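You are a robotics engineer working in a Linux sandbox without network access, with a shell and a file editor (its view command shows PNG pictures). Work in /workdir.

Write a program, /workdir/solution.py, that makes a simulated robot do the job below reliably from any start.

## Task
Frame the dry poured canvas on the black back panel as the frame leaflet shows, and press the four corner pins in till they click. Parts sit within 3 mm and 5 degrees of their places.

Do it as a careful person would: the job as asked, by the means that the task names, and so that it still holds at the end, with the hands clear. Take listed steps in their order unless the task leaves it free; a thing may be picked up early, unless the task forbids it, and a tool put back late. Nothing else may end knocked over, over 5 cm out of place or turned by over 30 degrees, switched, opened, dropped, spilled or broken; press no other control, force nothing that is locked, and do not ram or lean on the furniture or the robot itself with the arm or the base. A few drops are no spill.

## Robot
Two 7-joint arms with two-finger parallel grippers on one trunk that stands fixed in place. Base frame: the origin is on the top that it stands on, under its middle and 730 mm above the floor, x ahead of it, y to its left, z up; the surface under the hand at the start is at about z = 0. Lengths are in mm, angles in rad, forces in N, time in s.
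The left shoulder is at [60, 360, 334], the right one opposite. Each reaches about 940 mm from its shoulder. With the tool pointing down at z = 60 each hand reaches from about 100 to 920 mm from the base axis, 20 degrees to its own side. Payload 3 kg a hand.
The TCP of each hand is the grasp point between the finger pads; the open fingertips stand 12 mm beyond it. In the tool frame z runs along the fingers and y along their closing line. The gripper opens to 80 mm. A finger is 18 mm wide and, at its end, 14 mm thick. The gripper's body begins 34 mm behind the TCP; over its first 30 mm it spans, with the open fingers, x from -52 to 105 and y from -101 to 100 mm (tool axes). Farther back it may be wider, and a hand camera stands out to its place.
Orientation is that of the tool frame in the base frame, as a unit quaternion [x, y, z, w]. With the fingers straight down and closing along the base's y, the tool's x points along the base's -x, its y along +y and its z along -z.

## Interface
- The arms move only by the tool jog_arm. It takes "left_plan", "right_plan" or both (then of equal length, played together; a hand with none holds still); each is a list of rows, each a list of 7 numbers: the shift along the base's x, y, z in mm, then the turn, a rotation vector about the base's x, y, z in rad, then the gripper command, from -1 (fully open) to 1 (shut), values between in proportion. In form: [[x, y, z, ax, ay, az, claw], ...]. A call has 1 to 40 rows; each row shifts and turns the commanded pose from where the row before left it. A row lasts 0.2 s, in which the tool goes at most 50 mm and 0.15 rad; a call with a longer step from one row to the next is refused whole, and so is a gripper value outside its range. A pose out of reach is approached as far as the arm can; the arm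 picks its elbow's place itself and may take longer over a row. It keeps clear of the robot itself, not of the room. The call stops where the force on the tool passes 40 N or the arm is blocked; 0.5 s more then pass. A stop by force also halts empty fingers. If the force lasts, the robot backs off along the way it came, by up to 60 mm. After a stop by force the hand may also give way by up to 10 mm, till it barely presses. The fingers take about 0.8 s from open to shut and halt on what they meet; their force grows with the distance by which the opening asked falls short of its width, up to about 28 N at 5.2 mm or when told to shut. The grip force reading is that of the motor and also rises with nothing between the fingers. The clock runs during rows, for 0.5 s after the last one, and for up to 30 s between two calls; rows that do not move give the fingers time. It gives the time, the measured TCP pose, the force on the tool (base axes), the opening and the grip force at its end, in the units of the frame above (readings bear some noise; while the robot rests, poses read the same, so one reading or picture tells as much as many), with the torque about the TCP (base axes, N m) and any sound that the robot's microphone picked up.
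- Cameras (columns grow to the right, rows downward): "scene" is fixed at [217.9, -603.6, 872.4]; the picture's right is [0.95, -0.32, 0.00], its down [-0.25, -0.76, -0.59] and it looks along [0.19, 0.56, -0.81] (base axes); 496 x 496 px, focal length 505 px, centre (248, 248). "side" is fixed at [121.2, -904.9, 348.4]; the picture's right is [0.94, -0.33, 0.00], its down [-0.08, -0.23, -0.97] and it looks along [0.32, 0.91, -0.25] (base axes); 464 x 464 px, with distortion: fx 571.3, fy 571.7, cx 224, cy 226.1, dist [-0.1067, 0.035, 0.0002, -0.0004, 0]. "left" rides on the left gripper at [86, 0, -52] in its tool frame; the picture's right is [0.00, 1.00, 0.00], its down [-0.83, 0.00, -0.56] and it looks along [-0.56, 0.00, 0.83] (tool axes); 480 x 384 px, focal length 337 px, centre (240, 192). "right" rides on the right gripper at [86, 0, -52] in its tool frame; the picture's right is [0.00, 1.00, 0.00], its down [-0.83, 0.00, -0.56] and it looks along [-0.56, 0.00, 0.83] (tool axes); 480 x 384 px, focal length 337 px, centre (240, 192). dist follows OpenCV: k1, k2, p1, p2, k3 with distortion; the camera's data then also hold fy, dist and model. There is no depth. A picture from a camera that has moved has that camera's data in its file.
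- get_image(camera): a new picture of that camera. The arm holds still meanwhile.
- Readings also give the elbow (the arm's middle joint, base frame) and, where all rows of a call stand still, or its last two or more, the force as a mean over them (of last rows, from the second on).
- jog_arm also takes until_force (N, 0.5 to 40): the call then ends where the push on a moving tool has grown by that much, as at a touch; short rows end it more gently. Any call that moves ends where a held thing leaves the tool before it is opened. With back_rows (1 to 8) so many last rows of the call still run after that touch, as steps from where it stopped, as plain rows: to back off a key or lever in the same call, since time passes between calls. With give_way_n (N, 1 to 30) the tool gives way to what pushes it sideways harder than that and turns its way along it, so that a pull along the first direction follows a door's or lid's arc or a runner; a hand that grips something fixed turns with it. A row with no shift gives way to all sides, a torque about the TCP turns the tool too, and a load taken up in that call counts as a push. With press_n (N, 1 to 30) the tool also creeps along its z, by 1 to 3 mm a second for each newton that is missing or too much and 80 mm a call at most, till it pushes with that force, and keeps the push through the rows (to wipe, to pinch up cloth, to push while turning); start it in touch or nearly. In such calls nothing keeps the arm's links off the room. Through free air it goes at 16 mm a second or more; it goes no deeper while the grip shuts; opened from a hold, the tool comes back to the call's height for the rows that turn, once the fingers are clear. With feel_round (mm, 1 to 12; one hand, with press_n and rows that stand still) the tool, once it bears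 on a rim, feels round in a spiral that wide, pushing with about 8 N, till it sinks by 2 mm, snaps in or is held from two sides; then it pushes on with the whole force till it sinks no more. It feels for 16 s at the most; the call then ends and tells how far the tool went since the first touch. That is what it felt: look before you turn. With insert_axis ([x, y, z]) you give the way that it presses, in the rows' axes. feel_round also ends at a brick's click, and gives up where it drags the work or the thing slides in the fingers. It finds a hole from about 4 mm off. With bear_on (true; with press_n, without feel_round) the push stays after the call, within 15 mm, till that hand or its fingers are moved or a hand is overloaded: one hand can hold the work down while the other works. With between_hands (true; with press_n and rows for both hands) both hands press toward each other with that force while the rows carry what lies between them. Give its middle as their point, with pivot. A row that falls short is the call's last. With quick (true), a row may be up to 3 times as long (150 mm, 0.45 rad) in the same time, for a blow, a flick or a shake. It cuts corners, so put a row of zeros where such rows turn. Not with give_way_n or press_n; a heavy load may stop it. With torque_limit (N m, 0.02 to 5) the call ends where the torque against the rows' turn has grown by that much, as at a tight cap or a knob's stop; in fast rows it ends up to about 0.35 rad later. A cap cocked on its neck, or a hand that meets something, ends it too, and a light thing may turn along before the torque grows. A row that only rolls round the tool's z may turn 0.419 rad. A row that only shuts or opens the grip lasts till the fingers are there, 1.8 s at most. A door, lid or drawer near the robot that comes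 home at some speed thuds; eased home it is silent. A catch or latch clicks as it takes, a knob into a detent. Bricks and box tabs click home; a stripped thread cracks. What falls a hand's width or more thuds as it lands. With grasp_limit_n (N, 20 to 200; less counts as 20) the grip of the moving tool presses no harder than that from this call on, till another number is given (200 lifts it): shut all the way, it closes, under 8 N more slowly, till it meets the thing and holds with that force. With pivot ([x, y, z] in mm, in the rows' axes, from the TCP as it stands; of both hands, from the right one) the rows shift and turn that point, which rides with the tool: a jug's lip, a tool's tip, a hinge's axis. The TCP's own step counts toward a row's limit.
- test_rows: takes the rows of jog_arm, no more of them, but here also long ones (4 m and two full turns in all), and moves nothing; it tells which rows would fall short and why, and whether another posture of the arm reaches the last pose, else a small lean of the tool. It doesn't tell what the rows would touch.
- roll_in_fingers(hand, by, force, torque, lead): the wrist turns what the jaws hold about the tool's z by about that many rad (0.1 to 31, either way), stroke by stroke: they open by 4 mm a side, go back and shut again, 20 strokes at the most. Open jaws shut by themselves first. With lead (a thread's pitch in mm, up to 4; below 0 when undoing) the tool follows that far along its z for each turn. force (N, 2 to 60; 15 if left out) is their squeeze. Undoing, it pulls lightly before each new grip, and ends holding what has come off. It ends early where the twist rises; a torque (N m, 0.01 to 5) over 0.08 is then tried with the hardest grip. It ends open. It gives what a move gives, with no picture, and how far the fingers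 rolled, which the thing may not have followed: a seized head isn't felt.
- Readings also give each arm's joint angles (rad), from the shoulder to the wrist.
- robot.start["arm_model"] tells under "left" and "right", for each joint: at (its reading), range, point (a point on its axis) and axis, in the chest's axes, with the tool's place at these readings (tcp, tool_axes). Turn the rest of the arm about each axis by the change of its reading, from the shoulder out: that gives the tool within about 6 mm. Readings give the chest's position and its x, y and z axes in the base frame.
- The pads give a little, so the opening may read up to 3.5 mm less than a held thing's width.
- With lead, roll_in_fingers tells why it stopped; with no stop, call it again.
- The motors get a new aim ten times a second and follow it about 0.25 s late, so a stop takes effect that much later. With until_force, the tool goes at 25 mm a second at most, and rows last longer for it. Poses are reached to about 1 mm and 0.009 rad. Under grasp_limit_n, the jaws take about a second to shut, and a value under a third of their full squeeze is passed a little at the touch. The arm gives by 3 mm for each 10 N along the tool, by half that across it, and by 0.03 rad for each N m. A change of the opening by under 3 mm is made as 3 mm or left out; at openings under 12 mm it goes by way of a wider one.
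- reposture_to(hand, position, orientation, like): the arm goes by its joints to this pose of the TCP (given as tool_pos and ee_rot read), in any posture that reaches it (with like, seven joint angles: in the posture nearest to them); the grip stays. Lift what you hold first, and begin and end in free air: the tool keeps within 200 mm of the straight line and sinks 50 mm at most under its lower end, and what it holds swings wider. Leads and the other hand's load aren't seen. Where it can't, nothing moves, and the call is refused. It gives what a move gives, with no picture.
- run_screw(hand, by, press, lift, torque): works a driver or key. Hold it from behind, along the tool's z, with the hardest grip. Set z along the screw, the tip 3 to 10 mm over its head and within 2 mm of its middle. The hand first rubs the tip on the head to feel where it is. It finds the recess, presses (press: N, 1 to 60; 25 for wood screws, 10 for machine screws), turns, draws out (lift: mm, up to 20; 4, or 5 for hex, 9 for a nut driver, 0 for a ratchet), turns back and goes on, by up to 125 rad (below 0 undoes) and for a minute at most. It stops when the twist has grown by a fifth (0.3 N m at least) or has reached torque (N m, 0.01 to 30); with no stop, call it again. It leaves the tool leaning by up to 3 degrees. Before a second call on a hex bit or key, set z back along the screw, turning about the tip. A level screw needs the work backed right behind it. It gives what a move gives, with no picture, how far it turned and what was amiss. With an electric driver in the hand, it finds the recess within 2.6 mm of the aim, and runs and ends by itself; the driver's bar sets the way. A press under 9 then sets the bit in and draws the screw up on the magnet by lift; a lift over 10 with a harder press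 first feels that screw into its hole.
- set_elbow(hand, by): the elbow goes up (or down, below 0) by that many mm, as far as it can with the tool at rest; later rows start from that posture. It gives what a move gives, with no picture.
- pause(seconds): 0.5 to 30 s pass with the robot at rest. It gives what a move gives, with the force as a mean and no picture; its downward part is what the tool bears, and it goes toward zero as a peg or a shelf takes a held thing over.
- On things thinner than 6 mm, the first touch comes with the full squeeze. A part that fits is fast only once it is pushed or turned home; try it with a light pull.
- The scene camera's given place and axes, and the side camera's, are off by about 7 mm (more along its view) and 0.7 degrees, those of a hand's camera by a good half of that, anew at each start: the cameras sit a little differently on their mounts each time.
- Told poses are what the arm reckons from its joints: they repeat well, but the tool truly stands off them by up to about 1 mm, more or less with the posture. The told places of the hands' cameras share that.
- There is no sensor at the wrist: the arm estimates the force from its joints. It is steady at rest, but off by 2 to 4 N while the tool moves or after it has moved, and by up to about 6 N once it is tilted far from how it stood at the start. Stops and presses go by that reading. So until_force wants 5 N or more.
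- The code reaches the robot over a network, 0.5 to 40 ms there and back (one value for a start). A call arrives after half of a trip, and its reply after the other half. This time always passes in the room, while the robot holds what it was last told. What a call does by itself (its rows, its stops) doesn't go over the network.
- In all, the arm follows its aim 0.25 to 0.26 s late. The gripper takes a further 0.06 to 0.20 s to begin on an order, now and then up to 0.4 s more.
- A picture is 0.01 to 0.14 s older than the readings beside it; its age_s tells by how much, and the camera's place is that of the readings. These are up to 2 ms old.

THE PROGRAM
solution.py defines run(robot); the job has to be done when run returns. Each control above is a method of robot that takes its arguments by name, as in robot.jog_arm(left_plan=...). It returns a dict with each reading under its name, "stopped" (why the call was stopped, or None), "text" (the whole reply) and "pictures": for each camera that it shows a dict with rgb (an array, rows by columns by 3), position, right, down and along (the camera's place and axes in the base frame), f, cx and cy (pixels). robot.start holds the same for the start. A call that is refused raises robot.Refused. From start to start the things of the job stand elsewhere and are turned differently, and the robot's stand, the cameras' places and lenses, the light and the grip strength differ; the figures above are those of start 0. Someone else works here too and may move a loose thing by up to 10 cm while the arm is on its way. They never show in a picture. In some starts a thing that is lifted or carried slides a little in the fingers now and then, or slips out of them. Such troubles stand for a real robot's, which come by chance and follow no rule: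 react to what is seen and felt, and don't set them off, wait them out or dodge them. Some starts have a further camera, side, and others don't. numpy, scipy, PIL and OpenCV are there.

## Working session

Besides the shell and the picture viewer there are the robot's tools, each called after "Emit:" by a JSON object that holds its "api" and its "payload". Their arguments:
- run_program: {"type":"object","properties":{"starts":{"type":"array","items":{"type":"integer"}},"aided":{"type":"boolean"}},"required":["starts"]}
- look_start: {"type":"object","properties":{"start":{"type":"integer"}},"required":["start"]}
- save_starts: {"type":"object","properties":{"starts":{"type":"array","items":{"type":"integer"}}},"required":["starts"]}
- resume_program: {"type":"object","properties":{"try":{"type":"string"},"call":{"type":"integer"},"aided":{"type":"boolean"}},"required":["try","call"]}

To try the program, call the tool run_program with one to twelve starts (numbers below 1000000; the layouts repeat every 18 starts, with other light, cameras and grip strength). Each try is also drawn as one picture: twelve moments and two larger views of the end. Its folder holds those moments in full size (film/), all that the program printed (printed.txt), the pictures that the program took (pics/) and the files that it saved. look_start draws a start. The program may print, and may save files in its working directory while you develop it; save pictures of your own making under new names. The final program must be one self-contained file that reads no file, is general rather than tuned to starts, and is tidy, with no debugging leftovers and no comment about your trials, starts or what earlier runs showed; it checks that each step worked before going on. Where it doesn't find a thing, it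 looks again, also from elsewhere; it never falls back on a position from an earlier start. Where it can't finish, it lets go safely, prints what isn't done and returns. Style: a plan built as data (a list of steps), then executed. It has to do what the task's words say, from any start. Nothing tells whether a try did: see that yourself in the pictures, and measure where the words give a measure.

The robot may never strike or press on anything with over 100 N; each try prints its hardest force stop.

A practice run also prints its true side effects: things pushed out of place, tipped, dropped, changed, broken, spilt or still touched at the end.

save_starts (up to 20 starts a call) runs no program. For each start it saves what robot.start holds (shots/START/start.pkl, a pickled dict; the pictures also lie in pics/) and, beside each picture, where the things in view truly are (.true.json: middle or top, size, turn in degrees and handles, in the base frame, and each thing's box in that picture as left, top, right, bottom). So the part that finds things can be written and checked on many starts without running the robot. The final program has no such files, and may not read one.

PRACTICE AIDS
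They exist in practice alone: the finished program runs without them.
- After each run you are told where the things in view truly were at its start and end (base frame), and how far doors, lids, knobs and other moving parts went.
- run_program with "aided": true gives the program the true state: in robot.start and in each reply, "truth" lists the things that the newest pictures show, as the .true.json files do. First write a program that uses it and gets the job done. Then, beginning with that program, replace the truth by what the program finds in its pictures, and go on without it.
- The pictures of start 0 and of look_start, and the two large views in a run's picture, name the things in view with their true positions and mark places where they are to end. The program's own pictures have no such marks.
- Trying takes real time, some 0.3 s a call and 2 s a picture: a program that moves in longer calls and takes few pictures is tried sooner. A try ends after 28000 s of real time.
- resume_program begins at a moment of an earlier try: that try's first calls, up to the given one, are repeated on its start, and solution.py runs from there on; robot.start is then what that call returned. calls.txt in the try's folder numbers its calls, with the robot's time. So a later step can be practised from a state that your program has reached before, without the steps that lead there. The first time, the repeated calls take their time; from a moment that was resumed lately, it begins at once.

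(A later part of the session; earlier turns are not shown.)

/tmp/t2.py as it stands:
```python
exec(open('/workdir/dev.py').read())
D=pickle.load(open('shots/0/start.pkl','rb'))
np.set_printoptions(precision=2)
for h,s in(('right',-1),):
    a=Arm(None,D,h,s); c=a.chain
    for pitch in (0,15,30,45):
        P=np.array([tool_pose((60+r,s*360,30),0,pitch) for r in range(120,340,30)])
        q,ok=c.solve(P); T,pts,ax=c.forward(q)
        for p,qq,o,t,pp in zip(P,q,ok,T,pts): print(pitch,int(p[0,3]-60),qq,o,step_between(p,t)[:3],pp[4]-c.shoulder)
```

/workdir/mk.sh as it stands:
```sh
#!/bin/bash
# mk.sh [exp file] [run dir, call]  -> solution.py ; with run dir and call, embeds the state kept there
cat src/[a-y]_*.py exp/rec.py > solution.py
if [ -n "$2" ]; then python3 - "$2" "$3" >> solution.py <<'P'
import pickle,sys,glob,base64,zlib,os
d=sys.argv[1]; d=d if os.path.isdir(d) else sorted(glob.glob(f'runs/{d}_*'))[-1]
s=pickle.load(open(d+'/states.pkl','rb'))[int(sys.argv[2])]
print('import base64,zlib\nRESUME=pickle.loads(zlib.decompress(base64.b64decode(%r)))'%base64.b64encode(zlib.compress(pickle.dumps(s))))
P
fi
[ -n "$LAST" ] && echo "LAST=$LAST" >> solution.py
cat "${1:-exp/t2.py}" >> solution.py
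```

```bash
cd /workdir; sed -n 1,330p src/i_skills.py
```

```text
# ---------------------------------------------------------------------------------------------
# Looking closely.
# ---------------------------------------------------------------------------------------------

MOST_LOOKS = 20


def two_views(shop, arm, points, distance, boxes):
    """Two pictures of these points from different sides, each where the boxes hide few of them."""
    shop.make_way(arm)
    middle, relief = points.mean(0), shop.room_for(arm)
    poses = np.array([looking_at(middle, distance * k, yaw, pitch)
                      for k in (1, 1.3, 1.8) for yaw in range(0, 360, 20) for pitch in (-15, 5, 20, 34, 55)])
    eyes = clouds_at(poses, CAMERA_PLACE[None])[:, 0]
    sights = eyes - middle
    costs = summed(2 * np.log(np.linalg.norm(sights, axis=1) / distance),
                   lambda k: tightness(relief, clouds_at(poses[k], OPEN_HAND_SKIN), (10, 20), (25, 40)))
    costs = summed(hand_costs([arm], poses, relief, costs)[0],
                   lambda k: [4 * hidden(eye, points, boxes).mean() for eye in eyes[k]])
    arm.gap, views = FULL_OPENING, []
    while len(views) < 2 and np.isfinite(costs.min()):
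        turns = [np.linalg.norm(step_between(arm.aim, T)[3:]) for T in poses]
        k = np.argmin(costs + 0.3 * np.array(turns))
        costs[k] = np.inf
        if shop.within_reach(arm, poses[k]):
            views.append(shop.look(arm, poses[k]))
            costs += 5 * ramp(unit(sights) @ unit(sights[k]), 0.8, 0.95)
    return views


def close_views(shop, arm, shape, T, boxes):
    return two_views(shop, arm, apply(T, shape.core[::2]), 150 + 0.45 * max(shape.size), boxes)


def search(shop, shape):
    """Looks for the missing parts of a shape, each time where one is likeliest to lie unseen."""
    relief, boxes, odds = shop.relief(), shop.scenery + shop.boxes(), shop.odds[shape]
    spots = apply(shop.bench, SPOTS)
    spots[:, 2] = relief.under(spots) + 6
    odds[spots[:, 2] > 80] = 0
    near = np.linalg.norm(spots[::7, None] - spots, axis=2) < 90
    for _ in range(MOST_LOOKS):
        patch = near[np.argmax(near @ odds)]
        points = spots[patch][np.argsort(-odds[patch])[:60]]
        odds[patch] *= 0.5
        views = two_views(shop, shop.nearer_arm(points[0]), points, 270, boxes)
        for view in views:
            odds[view.shows(spots, boxes) & (np.linalg.norm(view.project(spots) - view.centre, axis=1) < 170)] *= 0.35
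        shop.sight_parts(views)
        if not shop.missing([shape]):
            return
    raise Stuck(f"the {shape.name} is nowhere to be seen")


def floor_of(shop, part):
    """The relief of what a loose part may rest on, or None for one that sits on pegs or in a hole."""
    if part.shape is PIN and part.T[2, 2] > 0.9 or misfit(shop, part) < 22:
        return None
    return shop.relief(*(other for other in shop.parts if other.place[2] >= part.place[2]))


def apart(shape, A, B):
    """How far any point of a shape is at pose A from where it is at pose B."""
    points = np.array([TIP, -TIP]) if shape is PIN else shape.skin
    return np.linalg.norm(apply(A, points) - apply(B, points), axis=1).max()


def nearest_seat(shop, part):
    return min(alike(part.shape, shop.bench @ np.array(SEATS[part.shape])), key=lambda S: apart(part.shape, S, part.T))


def misfit(shop, part):
    return apart(part.shape, nearest_seat(shop, part), part.T)


def lose(shop, part, why):
    shop.forget(part)
    raise Trouble(f"the {part.shape.name} {why}")


def inspect(shop, arm, part):
    """Measures where a part is, from close by."""
    boxes = shop.scenery + shop.boxes(part)
    views = close_views(shop, arm, part.shape, part.T, boxes)
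    guesses = [part.T]
    if part.shape is CANVAS:
        level = shift(*part.place[:2], SEATS[CANVAS][0][2, 3] + 5) @ turn("z", heading(part.T[:3, 0]))
        guesses += [level @ turn("z", a) @ shift(5) @ turn("y", 4.5) @ turn("z", -a) for a in (0, 90, 180, 270)]
    found = [settled([(part.shape, T) for T in guesses], views, boxes, floor_of(shop, part))]
    if found[0][0] < SURE and views:
        others = [other for other in shop.parts if other is not part]
        anew = sighted([part.shape], 1, views, shop.bench, shop.backdrop, shop.relief(part), others)
        found += [(score, seen) for score, seen in anew
                  if score > SURE and (found[0][0] < LIKELY or math.dist(seen.place, part.place) < 30)]
    score, seen = max(found, key=lambda pair: pair[0])
    if score < LIKELY:
        lose(shop, part, "is not where it was")
    part.T, part.looks = seen.T, part.looks + 1


def last_look(shop, part, *arms):
    """Measures once more, from just above it, where on the level a part is, if it can be seen."""
    steep, views, boxes = abs(part.T[2, :3]) > 0.7, [arm.look() for arm in arms], shop.scenery + shop.boxes(part)
    if colour_share(part.shape, part.T, views, boxes)[1] < 0.25:
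        return
    score, T = fit(part.shape, part.T, views, np.r_[3 * ~steep, 3 * steep], boxes, (12, 8, 5, 3, 2, 2))
    if score < 0.3 or math.dist(T[:3, 3], part.place) > 4:
        lose(shop, part, "has been moved")
    part.T = T


def look_at_load(shop, arm):
    """Measures how a part sits in the fingers, between which it may have slid and swivelled."""
    part = arm.load
    closing = abs(arm.hold[1, :3]) > 0.7
    spread = np.r_[np.where(closing, 0.7, 2), np.where(closing, 4, 1.5)]
    anchors = [TIP, HEAD] if part.shape is PIN else [apply(inverse(arm.hold), 6 * UP)]
    score, T = fit(part.shape, arm.T @ arm.hold, [arm.look()], spread, shop.boxes(), (16, 12, 8, 5, 3, 2, 2), anchors=anchors)
    if score > 0.2:
        arm.hold = inverse(arm.T) @ T
    part.T = arm.T @ arm.hold


# ---------------------------------------------------------------------------------------------
# Taking parts and setting them down.
# ---------------------------------------------------------------------------------------------

def hover_over(shop, T, height):
    """The tool pose above T whose fingers are that far above all that is near them."""
    (room,) = shop.relief().headroom(finger_clouds(T[None], 0, 20), 2)
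    return shift(z=max(height - room[0], height)) @ T


def take(shop, pick):
    arm, part, relief = pick.arm, pick.part, shop.relief(pick.part)
    gaps = [gap for gap in (8, 6, 4.5, 3.5)
            if relief.headroom(finger_clouds((part.T @ pick.grip)[None], pick.width, gap), 3)[0] > 0.7]
    arm.gap = pick.width + 2 * max(gaps, default=LEAST_GAP)
    shop.go(arm, hover_over(shop, part.T @ pick.grip, 20))
    last_look(shop, part, arm)
    goal = part.T @ pick.grip
    arm.move(hover_over(shop, goal, 4), speed=8)
    if arm.touch(goal, 8, 3) and arm.T[2, 3] > goal[2, 3] + 1.2:
        raise Trouble(f"the fingers met something beside the {part.shape.name}")
    miss = apply(inverse(arm.T), goal[:3, 3]) * (1, 0, 1)
    arm.set_gap(0)
    (width,) = widths_across(part.shape, pick.square[None], -2)
    if not width - 4 < arm.opening < pick.width + 2:
        raise Trouble(f"the fingers missed the {part.shape.name}")
    if arm.touch(shift(z=12) @ arm.aim, 18, 4):
        raise Trouble(f"the {part.shape.name} is caught on something")
    arm.load, arm.hold = part, shift(*miss) @ inverse(pick.square)
    arm.move(shift(z=25) @ arm.aim, speed=8)
    look_at_load(shop, arm)


def let_go(shop, arm):
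    part = arm.load
    part.T = arm.T @ arm.hold
    arm.load = None
    arm.set_gap(arm.opening + 1 + 2 * RELEASE_GAP)
    arm.move(hover_over(shop, arm.aim, 20), speed=8)
    return part


def best_landing(shop, arm, targets, most_drop):
    """The best of the target poses for what a hand holds, and how far above it to let go; or None."""
    part, grip = arm.load, inverse(arm.hold)
    costs, drops = landings([arm], part.shape, grip[None], np.array(targets), shop.relief(), most_drop)
    for k in np.argsort(costs[0, 0])[:8]:
        if np.isfinite(costs[0, 0, k]) and shop.within_reach(arm, shift(z=drops[0, k]) @ targets[k] @ grip):
            return targets[k], drops[0, k]
    return None


def resting_places(shop, arm):
    """Yields poses on level ground, well clear of the frame, for what a hand holds, as (cost, pose).
    What cannot be laid flat is let go at a slant, or else from a little higher up."""
    shape, grip, relief = arm.load.shape, inverse(arm.hold), shop.relief()
    spots = [(x, y) for x in range(-210, 121, 30) for y in range(-350, 351, 25) if max(abs(x), abs(y)) > 170]
    flat = alike(PIN, [LYING]) if shape is PIN else np.array([turn("x", a) for a in (0, 90, -90)])
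    manners = [(slant, 0, 12) for slant in (0, -13, 13, -26, 26) if shape is PIN or not slant]
    for slant, lift, margin in manners + [(slant, 12, 3) for slant in (0, -18, 18)]:
        stances = turn("y", slant) @ flat
        stance = stances[np.argmin((stances @ grip)[:, 2, 2])]
        stance = shift(z=-apply(stance, shape.skin)[:, 2].min()) @ stance
        targets = np.array([shop.bench @ shift(x, y) @ turn("z", yaw) @ stance for x, y in spots for yaw in range(0, 360, 45)])
        clouds = clouds_at(targets, shape.skin[::3])
        low, near, far = relief.under(clouds, -6).min(1), relief.under(clouds, margin).max(1), relief.under(clouds, 40).max(1)
        targets[:, 2, 3] += low + lift
        level = (near - low < 1) & (low < BOARD_TOP + 1) & (off_columns(clouds, arm) > 25)
        costs = np.where(level, ramp(far - low, 0, 30) + ramp(abs(targets[:, 1, 3] - shop.bench[1, 3]), 200, 600), np.inf)
        costs = summed(costs, lambda k: landings([arm], shape, grip[None], targets[k], relief, 3)[0][0, 0])
        best = np.argsort(costs)[:np.isfinite(costs).sum()][:90]
        yield from ((costs[k] + abs(slant) / 13 + lift / 3, targets[k]) for k in best[::1 + len(best) // 35])


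def set_down(shop, arm, target):
    shop.go(arm, shift(z=20) @ target @ inverse(arm.hold))
    look_at_load(shop, arm)
    goal = target @ inverse(arm.hold)
    arm.move(shift(z=6) @ goal, speed=6)
    arm.touch(shift(z=-1) @ goal, 6)
    let_go(shop, arm).T = target


def lay_down(shop, arm):
    """Lays what a hand holds where it is best to be taken again."""
    shape, relief, options = arm.load.shape, shop.relief_before(arm.load.shape), []
    for cost, T in resting_places(shop, arm):
        best = min((total for total, _ in options), default=np.inf)
        if best - cost < 1.2 + 0.2 * len(options) + 0.8 * (shape is not PIN):
            break
        if shop.within_reach(arm, T @ inverse(arm.hold)):
            most = min(best - cost, BY_THE_OTHER_HAND + BY_THE_TABLE)
            options.append((cost + pick_cost(shop.arms, Part(shape, T), shop.free_seats(shape), relief, most), T))
    if not options:
        raise Trouble(f"there is no room to lay down the {shape.name}")
    set_down(shop, arm, min(options, key=lambda option: option[0])[1])


def crowding(relief, place):
    """How much stands round a place, from 0 to 1."""
    around = np.concatenate([radius * circle(24)[0] for radius in (25, 50, 90, 130)])
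    return ramp(relief.under(place + around), BOARD_TOP, 100).mean()


def can_slide(points, way, relief, margin):
    passed = points + np.linspace(0, 1, 40)[:, None, None] * way
    room = passed[..., 2] - relief.under(passed, margin)
    return (room > np.minimum(room[0], 0) - 2).all()


def ways_out(shop, part, relief):
    """Shifts, roughly along its length, over which a part can slide; the most helpful first. If it
    can be taken at all, only those that make this easier."""
    def effort(way):
        return pick_cost(shop.arms, Part(part.shape, shift(*way) @ part.T), [], relief, HOPELESS)

    along, now, ways = unit(part.T[:3, part.shape.long_axis] * (1, 1, 0)), effort(0 * UP), []
    for angle, length in itertools.product((0, 20, -20, 180, 160, -160), (20, 45, 75)):
        way = length * apply(turn("z", angle), along)
        if can_slide(apply(part.T, part.shape.skin), way, relief, -1):
            later = effort(way)
            if later < now - 1 or now == HOPELESS:
                ways.append((later + 10 * crowding(relief, part.place + way) + length / 100, way))
    return [way for _, way in sorted(ways, key=lambda pair: pair[0])]


def pushes(shop, pin, relief):
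    """The straight ways over which a pin's head can be pushed, as (crowding at the end, length, frame
    on the ground under the head with x along the way); those that end most in the open first."""
    head, ways = apply(pin.T, HEAD), []
    for angle, length in itertools.product(range(0, 360, 10), (45, 75, 110, 160, 220)):
        frame = shift(*head[:2], relief.under(head)) @ turn("z", angle + heading(shop.bench[:3, 0]))
        end = apply(frame, (length, 0, 0))
        in_range = within(apply(inverse(shop.bench), end)[:2], SEARCHED + (15, -15))
        if in_range and can_slide(frame[None, :3, 3], end - frame[:3, 3], relief, 6):
            ways.append((crowding(relief, end), length, frame))
    return sorted(ways, key=lambda way: way[0])


def find_again(shop, arm, pin, way):
    """Pins roll where they like, so those near the way of a push are looked for afresh."""
    track = pin.place + np.outer(np.linspace(0, 1.3, 14), way)
    for other in shop.loose(PIN):
        if np.linalg.norm(track - other.place, axis=1).min() < 40:
            other.T = shift(*way / 2) @ other.T
            shop.forget(other)
    shop.sight_parts(two_views(shop, arm, track, 230, shop.scenery + shop.boxes()))


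def least_dip(frame, edge, stroke, relief):
    """The slope at which an edge that starts on the ground clears everything, while it is moved to
    these places on the x axis of a frame. Its points lie 2 mm apart."""
    heights = relief.under(apply(frame, edge + np.outer(stroke, (1, 0, 0))[:, None]), 2).max(0) - frame[2, 3]
    return max(np.where(heights > 0.5, (heights + 0.6) / np.arange(1, 2 * len(edge), 2), 0).max(), 0.07)


def strokes_along(shop, pin, frame, length, relief):
    """Ways to push a pin's head along the x axis of a frame on the ground under it, with the side of
    a lower rail whose +x end dips to the ground so far beyond it, as (cost, poses of the rail).
    Unless it is pushed on its face, the head rolls round the tip, and it must neither get past the
    rail's end nor under the rail."""
    local = inverse(frame) @ pin.T
    (ahead, aside, _), behind = apply(local, TIP), apply(local, PIN.skin)[:, 0].min() - 16
    balls = np.array([[*arm.chain.shoulder[:2], BALL_HEIGHT] for arm in shop.arms])
    for side, beyond in itertools.product(BOTH, (13, 19, 25, 32, 40, 50, 60)):
        edge = np.outer(beyond - np.arange(1, 200, 2), (0, side, 0))
        slope = least_dip(frame, edge, np.arange(behind - 10, length - 5, 4), relief)
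        past_tip = beyond - side * aside
        swings_out = side * aside < 8 and (ahead > 0 or past_tip * slope < 7)
        cover = beyond if ahead > 4 * abs(aside) else min(beyond, past_tip - swings_out * math.hypot(ahead, aside))
        if slope > 0.55 or cover < 8 or beyond * slope > 11.5:
            continue
        blade = shift(0, side * beyond, 0.5) @ turn("z", 90 * side) @ turn("y", math.degrees(math.atan(slope)))
        poses = np.array([frame @ shift(x) @ blade @ shift(-100, 0, 17) for x in np.linspace(behind, length - 17, 2 + length // 20)])
        if np.linalg.norm(clouds_at(poses, LOWER_RAIL.skin)[:, :, None] - balls, axis=3).min() > BALL_RADIUS + 1.5:
            yield 3 * slope + 3 * ramp(cover, 30, 8) + 2 * ramp(max(beyond, past_tip) * slope, 8, 16), poses


def strokes(shop, pin):
    """Strokes that push a pin to where it can be taken, or at least farther into the open, and not
    away from the panel, as (cost, poses of the rail, shift of the pin), cheapest first."""
    relief, inwards, found = shop.relief(pin), unit(shop.bench[:3, 3] - pin.place), []
    ways = ((crowded, length * frame[:3, 0], list(strokes_along(shop, pin, frame, length, relief)))
            for crowded, length, frame in pushes(shop, pin, relief) if frame[:3, 0] @ inwards > 0)
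    for crowded, way, options in itertools.islice((way for way in ways if way[2]), 14):
        later = pick_cost(shop.arms, Part(PIN, shift(*way) @ pin.T), [], relief, AWKWARD)
        if later < AWKWARD or crowded < 0.8 * crowding(relief, apply(pin.T, HEAD)):
            found += [(cost + later + 10 * crowded, poses, way) for cost, poses in options]
    return sorted(found, key=lambda stroke: stroke[0])


def make_stroke(shop, pick, poses):
    """Takes a rail through three poses, draws it back as it came to the second, and puts it away."""
    arm, rail = pick.arm, pick.part
    inspect(shop, arm, rail)
    origin = rail.T
    take(shop, pick)
    shop.go(arm, shift(z=10) @ poses[0] @ inverse(arm.hold))
    look_at_load(shop, arm)
    arm.move(*poses @ inverse(arm.hold), speed=5, until_force=12)
    arm.move(shift(*10 * UP + (poses[0] - poses[1])[:3, 3]) @ arm.aim, speed=5)
    look_at_load(shop, arm)
    set_down(shop, arm, origin)
```

```bash
cd /workdir; sed -n 331,640p src/i_skills.py; cat exp/rec.py exp/t2.py
```

```text
def sweep(shop, pin):
    """Takes a loose lower rail by one end, and pushes a pin into the open with the other. Tells
    whether there was a way to do that."""
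    grips, relief = HANDLES.square[(HANDLES.detours == DIRECT) & (HANDLES.square[:, 0, 3] < 0)], shop.relief(pin)
    widths, shallowness = widths_across(LOWER_RAIL, grips), ramp(grips[:, 2, 3], 18, 22)
    ends = [(rail, turn("z", a)) for rail in shop.loose(LOWER_RAIL) for a in (0, 180)]
    taking = np.array([pick_costs(shop.arms, rail.T @ spin @ grips, widths, shop.relief(rail)) for rail, spin in ends])
    for _, poses, way in strokes(shop, pin) if ends else ():
        costs = taking + shallowness + np.max([hand_costs(shop.arms, T @ grips, relief) for T in poses[[0, len(poses) // 2, -1]]], 0)
        for e, a, g in zip(*np.unravel_index(np.argsort(costs, None)[:4], costs.shape)):
            (rail, spin), arm = ends[e], shop.arms[a]
            if costs[e, a, g] < 8 and all(shop.within_reach(arm, T @ grips[g]) for T in (rail.T @ spin, *poses[[0, -1]])):
                pick = Pick(costs[e, a, g], rail, arm, spin @ grips[g], spin @ grips[g], widths[g], BY_THE_TABLE)
                make_stroke(shop, pick, np.array([poses[0] @ shift(-40), poses[0], poses[-1]]) @ spin)
                find_again(shop, arm, pin, way)
                return True
    return False


def best_slide(shop, poses, costs, way, relief):
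    """The best arm and tool pose from which to slide shut fingertips along a way, or None."""
    def fingers(k):
        shares = np.linspace(0, 1, 2 + int(np.linalg.norm(way) / 15))
        rooms = [relief.headroom(finger_clouds(shift(*share * way) @ poses[k], 0, 0), 2)[0] for share in shares]
        return np.where(np.min(rooms, 0) > 0.7, 0, np.inf)

    costs = np.tile(summed(costs, fingers), (len(shop.arms), 1))
    for share in (0, 1, 0.5):
        costs += hand_costs(shop.arms, shift(*share * way) @ poses, relief, np.where(costs.min(0) < np.inf, 0, np.inf)) / 3
    for a, k in zip(*np.unravel_index(np.argsort(costs, None)[:6], costs.shape)):
        arm = shop.arms[a]
        if costs[a, k] < AWKWARD and shop.within_reach(arm, poses[k]) and arm.reaches(shift(*way) @ poses[k]):
            return arm, poses[k]
    return None


def slide(shop, part, way, arm, T):
    """Lowers shut fingertips to a pose, or presses them on what they meet before, and slides them
    along a way."""
    spot, arm.gap = inverse(part.T) @ T, 0
    shop.go(arm, hover_over(shop, T, 20))
    arm.shunned.append(T)
    last_look(shop, part, arm)
    arm.move(shift(z=14) @ part.T @ spot, speed=6)
    if arm.touch(part.T @ spot, 6, 1.5):
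        arm.move(shift(z=-2) @ arm.aim, speed=1)
    arm.touch(shift(*way) @ arm.aim, 15, 3)
    slid = (arm.T - part.T @ spot)[:2, 3]
    arm.move(shift(*-unit(way)) @ arm.T, hover_over(shop, arm.T, 20), speed=8)
    if part.shape is PIN:
        find_again(shop, arm, part, way)
    else:
        part.T = shift(*slid) @ part.T


def shove(shop, pin):
    """Pushes a pin's head into the open with shut fingertips, from behind or from over its shaft,
    along with any pins in its way. Tells whether there was a way to do that."""
    relief, cluttered, head = shop.relief(*shop.loose(PIN)), shop.relief(), apply(pin.T, HEAD)
    stances = list(itertools.product((-12, -16, -20, -24), (0, -6, 6), range(0, 360, 90), (-20, 0, 20), (-25, 0, 20, 38)))
    local = np.array([tips_at(shift(x, y) @ turn("z", side + yaw), lean, 6) for x, y, side, yaw, lean in stances])
    costs = np.array([-x / 12 + abs(y) / 6 + abs(yaw) / 20 + abs(lean) / 25 for x, y, _, yaw, lean in stances])
    ways = [way for way in pushes(shop, pin, relief) if way[0] < 0.8 * crowding(relief, head) and way[1] < 200]
    for _, length, frame in sorted(ways, key=lambda way: way[0] + way[1] / 1500):
        poses = shift(z=head[2] - frame[2, 3]) @ frame @ local
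        lifts = (0.7 - cluttered.headroom(finger_clouds(poses, 0, 0), 1)[0]).clip(0)
        poses[:, 2, 3] += lifts
        way = length * frame[:3, 0]
        best = best_slide(shop, poses, np.where(lifts < 10.5, costs + lifts / 10, np.inf), way, relief)
        if best:
            slide(shop, pin, way, *best)
            return True
    return False


def drag(shop, part):
    """Presses shut fingertips on a part and draws it towards the open. Their edge has to lie across
    a pin, or it would squeeze it aside. Tells whether there was a way to do that."""
    shape, relief, own = part.shape, shop.relief(part), Relief(part.boxes)
    along = part.T[:3, shape.long_axis]
    spots = part.place + np.outer((-0.45, -0.25, 0, 0.25, 0.45), along * max(shape.size))
    spots[:, 2] = own.under(spots, 1)
    frames = [shift(*spot) @ turn("z", yaw) for spot in spots for yaw in range(0, 360, 15)]
    poses = np.array([tips_at(frame, lean, 3) for frame in frames for lean in (-25, -15, 0, 20, 38)])
    on_top = own.headroom(finger_clouds(poses, 0, 0), 0)[0] > -5.5
    steady = (shape is not PIN) | (poses[:, 2, 2] < -0.99) | (abs(poses[:, :3, 1] @ along) < 0.8)
    for way in ways_out(shop, part, relief):
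        best = best_slide(shop, poses, np.where(on_top & steady, 3 * (1 + poses[:, 2, 2]), np.inf), way, relief)
        if best:
            slide(shop, part, way, *best)
            return True
    return False


def hand_over(shop, giver):
    """Passes a bar that is held by its top and bottom to the other hand, which takes its sides.
    Tells whether there was room for that."""
    taker, part, own, relief = shop.other(giver), giver.load, inverse(giver.hold), shop.relief()
    taken = placed(own, HAND_BOXES + finger_boxes(0, 60))
    hand = np.concatenate([HAND_SKIN, skin(finger_boxes(0, 50), 6)])
    grips = [G for G, detour in zip(GRIPS[part.shape].square, GRIPS[part.shape].detours)
             if detour < BY_THE_OTHER_HAND and not any(inside(apply(G @ shift(z=z), hand), taken, 5).any() for z in (0, -20, -40))]
    ahead = 90 * giver.side * np.sign(own[0, 3])
    places = np.array([shift(x, y, 300) @ turn("z", ahead + yaw) @ turn("x", math.copysign(roll, -own[1, 2]))
                       for x in (350, 420) for y in (-70, 0, 70) for yaw in (-25, 0, 25) for roll in (35, 45, 55)])
    if not grips:
        return False

    def aside(arm, T):
        return shift(0, 110 * arm.side) @ T @ shift(z=-40)

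    def costs_for(arm, poses):
        return hand_costs([arm], aside(arm, poses), relief, hand_costs([arm], poses, relief)[0]).reshape(len(places), -1)

    costs = costs_for(taker, (places[:, None] @ grips).reshape(-1, 4, 4)) + costs_for(giver, places @ own)
    costs += [abs(G[0, 3]) / 60 + G[2, 3] / 10 for G in grips]
    if not np.isfinite(costs.min()):
        return False
    place, grip = (options[k] for options, k in zip((places, grips), np.unravel_index(costs.argmin(), costs.shape)))
    shop.go(giver, place @ own)
    look_at_load(shop, giver)
    goal, taker.gap = part.T @ grip, 45
    shop.travel(taker, aside(taker, goal))
    if not taker.move(goal @ shift(z=-40), goal, speed=5, until_force=10):
        taker.set_gap(0)
    if abs(taker.opening - part.shape.size[1]) < 3:
        taker.load, taker.hold, giver.load = part, inverse(grip), None
    empty = giver if taker.load else taker
    empty.set_gap(55)
    empty.move(empty.aim @ shift(z=-40), aside(empty, empty.aim), speed=10)
    shop.park(empty)
    if empty is taker:
        raise Trouble(f"the {part.shape.name} did not pass from hand to hand")
    look_at_load(shop, taker)
    return True


# ---------------------------------------------------------------------------------------------
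# Putting parts in their seats.
# ---------------------------------------------------------------------------------------------

def spiral(count, lengthwise, crosswise):
    """Level offsets that cover the ground evenly from the middle outwards, about so far apart."""
    k = np.arange(count)
    return np.sqrt(k / np.pi)[:, None] * np.c_[lengthwise * np.sin(2.4 * k), crosswise * np.cos(2.4 * k), 0 * k]


def feel_in(arm, goal, offsets, rim, depth, force):
    """Lowers what a hand holds at one offset after another, till it sinks past the height of a rim
    on its way down to a depth. Both are heights above the goal. Tells whether it did."""
    for offset in offsets:
        aim = shift(*offset) @ goal
        arm.move(shift(z=max(rim + 3 - (arm.aim - goal)[2, 3], 0)) @ arm.aim, shift(z=rim + 3) @ aim, speed=2)
        for _ in range(3):
            if not arm.touch(shift(z=depth) @ aim, force, 1.2) or (arm.T - goal)[2, 3] > rim - 0.8:
                break
        if (arm.T - goal)[2, 3] < (rim + depth) / 2:
            return True
    return False


def lower_pin(arm, target, drop):
    """Tells whether the pin went into its hole."""
    goal, rim = target @ inverse(arm.hold), FIRST_MEETS[PIN]
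    offsets = apply(turn("z", heading(goal[:3, 1]) + 90), spiral(12, 2.9, 2.1))
    if not feel_in(arm, goal, offsets, rim, rim - 10, 6):
        return False
    arm.touch(shift(z=drop + 1 - (arm.aim - goal)[2, 3]) @ arm.aim, 14, 2)
    return True


def levelled(T):
    """The pose of a bar that is stood upright on the middle line of its underside."""
    return shift(*apply(T, -17 * UP) + 17 * UP) @ turn("z", heading(T[:3, 0]))


def edge_in(arm, target):
    """An upper rail only just fits between the lower ones, so its far end goes in first, a little
    outside the frame, and feels for its neighbour. Gives the target as that shows it to be, or None."""
    grip = inverse(arm.hold)
    frame = levelled(target) @ turn("z", 180 * (grip[0, 3] > 0))
    outside = shift(*4 * unit(target[:2, 2])) @ target @ grip

    def at(x, z, dip):
        return frame @ shift(x + 80, 0, z - 17) @ turn("y", dip) @ shift(-80, 0, 17) @ inverse(frame) @ outside

    arm.move(at(-5, 24, 6), speed=3)
    if arm.touch(at(-5, 10.5, 6), 8) or not arm.touch(at(8, 10.5, 6), 7, 0.4):
        return None
    x = frame[:3, 0] @ (arm.aim - at(0, 10.5, 6))[:3, 3] + 0.4
    if arm.touch(at(x, 12, 0), 9, 1.5):
        return None
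    return shift(*(x - 1.3) * frame[:3, 0]) @ target


def lower_bar(shop, arm, target, drop):
    """Tells whether the bar went onto its pegs."""
    shape, offsets = arm.load.shape, spiral(16, 1.8, 1.4)
    if shape is UPPER_RAIL:
        target, offsets = edge_in(arm, target), spiral(10, 0.5, 1.7)
    if target is None:
        return False
    goal = target @ inverse(arm.hold)
    if not feel_in(arm, goal, apply(turn("z", heading(target[:3, 0])), offsets), PEG_HEIGHT, max(drop, 3), 9):
        return False
    arm.touch(shift(z=drop - 1.5 * (shape is SPACER) - (arm.aim - goal)[2, 3]) @ arm.aim, 9, 1.2)
    if shape in RAILS:
        upright = shift(*(arm.aim - goal)[:2, 3]) @ levelled(target) @ inverse(arm.hold)
        arm.set_gap(arm.opening + 4.5)
        arm.move(hover_over(shop, upright, 1), speed=1.5)
    return True


def seat(shop, arm):
    """Takes what a hand holds to a free seat, and lets go once it is felt to have gone in. Tells
    whether a seat was within the hand's reach."""
    part, shape = arm.load, arm.load.shape
    for _ in range(2):
        landing = best_landing(shop, arm, ways_in(shape, shop.free_seats(shape)), MOST_DROP[shape])
        if landing is None:
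            return False
        shop.go(arm, shift(z=FIRST_MEETS[shape] + 20) @ landing[0] @ inverse(arm.hold))
        look_at_load(shop, arm)
        landing = best_landing(shop, arm, landing[:1], MOST_DROP[shape] + 0.5)
        if landing and (lower_pin(arm, *landing) if shape is PIN else lower_bar(shop, arm, *landing)):
            let_go(shop, arm)
            part.T = shift(z=9 * (shape is PIN)) @ nearest_seat(shop, part)
            return True
        arm.move(shift(z=15) @ arm.aim, speed=3)
        look_at_load(shop, arm)
    raise Trouble(f"the {shape.name} does not go into its seat")


def press_pin(shop, pin):
    """Presses a pin home with shut fingertips, and feels how high its head then stands."""
    hole = nearest_seat(shop, pin)
    poses = np.array([tool_pose(apply(hole, FINGERTIP * UP - TIP), yaw) for yaw in range(0, 360, 30)])
    costs = hand_costs(shop.arms, poses, shop.relief(pin)) + [[arm is not shop.arm_at_work()] for arm in shop.arms]
    a, k = np.unravel_index(costs.argmin(), costs.shape)
    arm, home = shop.arms[a], poses[k]
    arm.gap = 0
    shop.go(arm, shift(z=45) @ home)
    shop.readings["heard"] = ""
    for force, speed in ((6, 3), (18, 1.5), (26, 1.5), (34, 1.5)):
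        arm.touch(shift(z=-0.4 * force - 4) @ home, force, speed)
        proud = arm.T[2, 3] - home[2, 3]
        if proud < -4 or proud < 1.5 and force > 6 and "snap" in shop.readings["heard"]:
            break
    arm.move(shift(z=45) @ home, speed=10)
    if proud < -4:
        lose(shop, pin, "is not in its hole")
    pin.T, pin.seated = shift(z=max(proud, 0)) @ hole, proud < 1.5


def lay_canvas(shop, canvas):
    """Squeezes the canvas between the open fingers of both hands and carries it onto the spacers.
    Its far side goes down first and is drawn against its spacer, so that the near side clears the other."""
    holds = {arm: tool_pose((0, 90 * arm.side, 5.5), -90 * arm.side) for arm in (shop.left, shop.right)}

    def facing():
        return max(alike(CANVAS, [canvas.T]), key=lambda T: T[0, 0])

    def carry(*poses, speed, **options):
        return drive({arm: [T @ hold for T in poses] for arm, hold in holds.items()}, speed, **options)

    def between_hands():
        return np.mean([(arm.T @ inverse(hold))[:3, 3] for arm, hold in holds.items()], 0)

    shop.park(shop.right)
    for arm, hold in holds.items():
        arm.gap = FULL_OPENING
        shop.travel(arm, shift(40, 0, 110) @ facing() @ hold)
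    last_look(shop, canvas, *holds)
    T = facing()
    carry(shift(z=30) @ T, speed=12)
    if carry(T, speed=5, until_force=8):
        raise Trouble("the fingers met something beside the canvas")
    drive({arm: [arm.aim] * 10 for arm in holds}, 5, exact=False, between_hands=True, press_n=15)
    if not 162 < math.dist(*(arm.T[:3, 3] for arm in holds)) < 173:
        raise Trouble("the hands missed the canvas")
    T = T @ shift(y=apply(inverse(T), between_hands())[1])
    holds = {arm: inverse(T) @ arm.aim for arm in holds}
    (seat_pose,) = shop.free_seats(CANVAS)
    carry(shift(z=10) @ T, speed=3)
    carry(shift(15, 0, 88 - T[2, 3]) @ T, shift(z=88 - seat_pose[2, 3]) @ seat_pose, shift(z=18) @ seat_pose, speed=10)
    home = shift(*seat_pose[:3, 3] + 18 * UP - between_hands()) @ seat_pose
    way_in = [(4, 16, 5), (4, 8, 5), (-2, 8, 5), (-2, 4.5, 0), (0, 4, 0)]
    carry(*(home @ shift(x, 0, z) @ turn("y", dip) for x, z, dip in way_in), speed=1.5)
    carry(shift(z=-3) @ home, speed=1.5, until_force=8)
    drive({arm: [shift(0, 8 * arm.side) @ arm.aim, shift(0, 8 * arm.side, 25) @ arm.aim, shift(50, 8 * arm.side, 80) @ arm.aim]
           for arm in holds}, 8)
    canvas.T = seat_pose
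    for arm in shop.arms:
        shop.park(arm)


import pickle, time, traceback, sys
class DevStop(BaseException): pass
class Rec:
    """dev only: logs every call, keeps every picture"""
    def __init__(s, robot):
        s.r=robot; s.start=robot.start; s.Refused=robot.Refused; s.st=dict(robot.start); s.views=[]; s.n=0; s.troubles=0; s.hp=None; s.log=open('log.txt','w'); s.t0=time.time()
        global REC; REC=s
    def p(s,*a): print(f'[{s.n}]',*a,file=s.log,flush=True)
    def who(s):
        f=sys._getframe(2); names=[]
        while f and f.f_code.co_name not in('run','real_run'):
            if f.f_code.co_name not in('drive','move','<listcomp>','<lambda>','<genexpr>','<dictcomp>','g','act','persist','assemble','advance','go','travel','look'): names.append(f.f_code.co_name)
            f=f.f_back
        return '/'.join(names[::-1])
    def __getattr__(s,name):
        def call(**k):
            s.n+=1; who=s.who()
            if time.time()-s.t0>globals().get('BUDGET',3000): raise DevStop('dev: out of time')
            try: r=getattr(s.r,name)(**k)
            except s.Refused as e: s.n-=1; s.p(name,who,'REFUSED',e,np.round(k.get('position',0)),np.round(k.get('like',0),2)); raise
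            if name=='get_image':
                h=k['camera']; pic=dict(r['pictures'][h]); pic['rgb']=np.asarray(pic['rgb'],np.uint8)
                s.views.append(dict(tag=who,n=s.n,hand=h,pic=pic,state={a:b for a,b in s.st.items() if a not in('text','pictures','truth','arm_model')},truth=r.get('truth')))
                s.p('picture',len(s.views)-1,who,h)
            elif name=='test_rows': s.p('test',who,r['text'][:300].replace('\n',' '))
            else:
                s.st.update(r); hs=[h for h in('left','right') if h+'_plan' in k or k.get('hand')==h]
                snd=['# HEARD '+str(r['heard'])] if 'heard' in r else []
                hp=r.get('hardest press of base, trunk or arm so far')
                if hp!=s.hp: snd.append('# HARDEST %s'%hp); s.hp=hp
                f=lambda v,d=1:' '.join(f'{x:.{d}f}' for x in v)
                s.p(name[:3],who,{a:b for a,b in k.items() if a in('until_force','press_n','feel_round')} or '','t=%.0f'%r['t'],*[f"{h[0].upper()}{len(k.get(h+'_plan',[]))} p({f(r[h+'_tool_pos'])}) F({f(r[h+'_contact_force'])}) w{r[h+'_gripper_width']} q({f(r[h+'_joint angles'],1)}) e({f(r[h+'_elbow'],0)})" for h in hs],*snd,r['stopped'] or '')
            return r
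        return call
    def save(s,**k): pickle.dump(dict(views=s.views,start=s.start,**k),open('out.pkl','wb'))
def note(*a): REC.p('#',*a)
np.set_printoptions(precision=1,suppress=True,linewidth=200)
import functools
def truth_of(part_shape,place):
    N={'spacer':'canvas spacer','lower rail':'lower frame rail','upper rail':'upper frame rail','pin':'corner pin','canvas':'dry poured canvas'}
    tr=[t for t in (REC.views[-1]['truth'] or []) if t['name']==N.get(part_shape.name)]
    if not tr: return ''
    t=min(tr,key=lambda t:math.dist(t['centre'],place)); return 'true-est %s tilt %s'%(np.array(t['centre'])-place,t.get('tilt'))
def deg(T): return untwist(T)*[1,1,1,57.3,57.3,57.3]
def wrap(name,after=None,before=None):
    f=globals()[name]
    def g(*a,**k):
        if before: before(*a,**k)
        r=f(*a,**k)
        if after: after(r,sys._getframe(1).f_code.co_name,*a,**k)
        return r
    globals()[name]=g
def _fit(r,who,shape,T,*a,**k):
    if who in('last_look','lay_canvas','watch','looks_seated'): note(who,shape.name,'%.2f'%r[0],deg(inverse(T)@r[1]),truth_of(shape,r[1][:3,3]))
wrap('fit',_fit)
_lal=look_at_load; LOADS=[]
def look_at_load(shop,arm):
    global fit
    f=fit; got=[]; before=arm.T@arm.hold
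    def g(*a,**k): got.append(f(*a,**k)); return got[-1]
    fit=g
    try: _lal(shop,arm)
    finally: fit=f
    LOADS.append((REC.n,arm.load.shape.name,before,arm.load.T))
    note('look_at_load',arm.load.shape.name,'%.2f'%got[0][0]+('/%.2f'%max(x[0] for x in got) if len(got)>1 else ''),deg(inverse(before)@arm.load.T),truth_of(arm.load.shape,arm.load.place))
def _low(r,who,*a): note('LOWERED',r,'drop %.1f'%a[-1])
wrap('lower_bar',_low); wrap('lower_pin',_low)
wrap('edge_in',lambda r,who,arm,t:note('EDGE',r if r is None else (r-t)[:3,3]))
_feel=feel_in
def feel_in(arm,goal,offsets,*a):
    seen=[]
    def gen():
        for o in offsets:
            yield o
            seen.append(round(float((arm.T-goal)[2,3]),1))
    r=_feel(arm,goal,gen(),*a); note('FELT',arm.load.shape.name,r,seen,'end',(arm.T-goal)[:3,3],'depth %.1f'%a[1]); return r
def _settled(r,who,g,*a):
    if who=='inspect': note('inspect',g[0][0].name,'%.2f'%r[0],deg(inverse(g[0][1])@r[1].T),truth_of(g[0][0],r[1].place),'at',apply(inverse(SHOP.bench),r[1].place),'misfit %.1f'%misfit(SHOP,r[1]))
wrap('settled',_settled)
def _sighted(r,who,*a):
    for s,p in r: note('sighted',p.shape.name,'%.2f'%s,apply(inverse(SHOP.bench),p.place),'up %.2f'%p.T[2,2])
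wrap('sighted',_sighted)
def desc(p):
    G=p.square; skew=math.degrees(np.linalg.norm(step_between(G,p.grip)[3:]))
    if p.part.shape is PIN: d='l%d%s'%(round(math.degrees(math.asin(-G[2,2]))),'' if G[2,0]<1e-6 else 'f')+('E' if abs(G[2,1])>.5 else 's' if apply(G,(0,0,8))[2]<12 else '')
    else: d='o%d/p%d'%(apply(G,(0,0,12))[0],round(math.degrees(math.asin(G[0,2]))))
    return '%s %s %s%.1f(%s k%d d%.1f)'%(p.part.shape.name,apply(inverse(SHOP.bench),p.part.place),p.arm.name[0].upper(),p.cost,d,round(skew),p.detour)
wrap('take',before=lambda shop,pick:note('PICK',desc(pick)))
wrap('best_landing',lambda r,who,*a:r or note('NO LANDING'))
wrap('ways_out',lambda r,who,shop,part,rel:note('DRAG',part.shape.name,apply(inverse(SHOP.bench),part.place),[w[:2].round() for w in r[:3]]))
wrap('sweep',lambda r,who,shop,pin:note('DRAG swept',r),lambda shop,pin:note('DRAG sweep',apply(inverse(SHOP.bench),pin.place)))
wrap('make_stroke',before=lambda shop,pick,P:note('DRAG stroke',pick.arm.name,'way',(P[2]-P[1])[:2,3].round(),'ends',apply(P[1],[(100,0,-17),(-100,0,-17)]).round().tolist()))
wrap('slide',before=lambda shop,part,way,arm,T:note('DRAG slide',sys._getframe(2).f_code.co_name,part.shape.name,apply(inverse(SHOP.bench),part.place),way[:2].round(),arm.name,apply(inverse(SHOP.bench)@T,(0,0,12)),'z',T[:3,2].round(1),'y',T[:3,1].round(1)))
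wrap('shove',lambda r,*a:r or note('DRAG no shove'))
wrap('can_wait',lambda r,who,shop,pin:note('WAIT',r and desc(r)))
wrap('hand_over',lambda r,*a:note('HANDOVER',r))
wrap('let_go',lambda r,who,*a:who=='set_down' and note('LAID',apply(inverse(SHOP.bench),r.place)))
STATES={}
def keep(shop,*a):
    STATES[REC.n]=dict(bench=shop.bench,backdrop=shop.backdrop,parts=[(p.shape.name,p.T,p.seated) for p in shop.parts],lost=list(shop.lost),odds={k.name:v.astype(np.float16) for k,v in shop.odds.items()},lens=[(a.lens.error,a.lens.board_tints) for a in shop.arms],gaps=[a.gap for a in shop.arms],model=shop.readings['arm_model'],step=STEP)
    pickle.dump(STATES,open('states.pkl','wb')); note('STATE',*[x.name for x in a],'cpu %.0f real %.0f'%(time.process_time(),time.time()-REC.t0))
wrap('advance',before=keep); wrap('free_pins',before=keep)
_print=print
_give_up=give_up
def give_up(shop):
    if not isinstance(sys.exc_info()[1],(Trouble,Stuck)): _print(traceback.format_exc()[-900:])
    _give_up(shop)
def print(*a,**k):
    if 'file' in k: return _print(*a,**k)
    note('SAYS',*a); REC.troubles+=1
    if REC.troubles>globals().get('TROUBLES',11): raise DevStop('dev: too many troubles')
    if not a[0].startswith('Trying'): _print(*a)
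_Shop=Shop
RESUME=globals().get('RESUME')
def Shop(robot):
    global SHOP
    if RESUME:
        s=RESUME; robot.start=dict(robot.start,arm_model=s['model']); robot.start.setdefault('chest position',[0,0,333.9])
    SHOP=shop=_Shop(robot)
    if RESUME:
        S={x.name:x for x in SEATS}; shop.bench=s['bench']; shop.furnish(s['backdrop'][:2] if 'backdrop' in s else s['scenery'][len(FIXTURES+PEG_BOXES):][:2])
        for k,T,seated in s['parts']: shop.parts.append(Part(S[k],T)); shop.parts[-1].seated=seated
        shop.lost=[p for p in s['lost'] if isinstance(p,np.ndarray)]; shop.odds.update({S[k]:v.astype(float) for k,v in s.get('odds',{}).items()})
        for a,l,g in zip(shop.arms,s['lens'],s['gaps']): a.lens.error,a.lens.board_tints=l; a.gap=g
    return shop
def _step(k,st):
    def act(shop,*a):
        global STEP; STEP=k
        if RESUME and k<RESUME['step'] or k>globals().get('LAST',99): return
        st.action(shop,*a)
    return st._replace(action=act)
PLAN=[_step(k,st._replace(action=globals()[st.action.__name__] if st.action.__name__=='free_pins' else st.action)) for k,st in enumerate(PLAN)]
real_run=run
def run(robot):
    R=Rec(robot)
    try: real_run(R)
    except BaseException as e: _print(e if str(e).startswith('dev:') else traceback.format_exc()[-900:])
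    note('END cpu %.0f real %.0f'%(time.process_time(),time.time()-REC.t0)); R.save(loads=LOADS)
```

```bash
cd /workdir; ./mk.sh; cp -r src /tmp/src_043; python3 -c "import ast;ast.parse(open('solution.py').read())"
```

```text
(no output)
```

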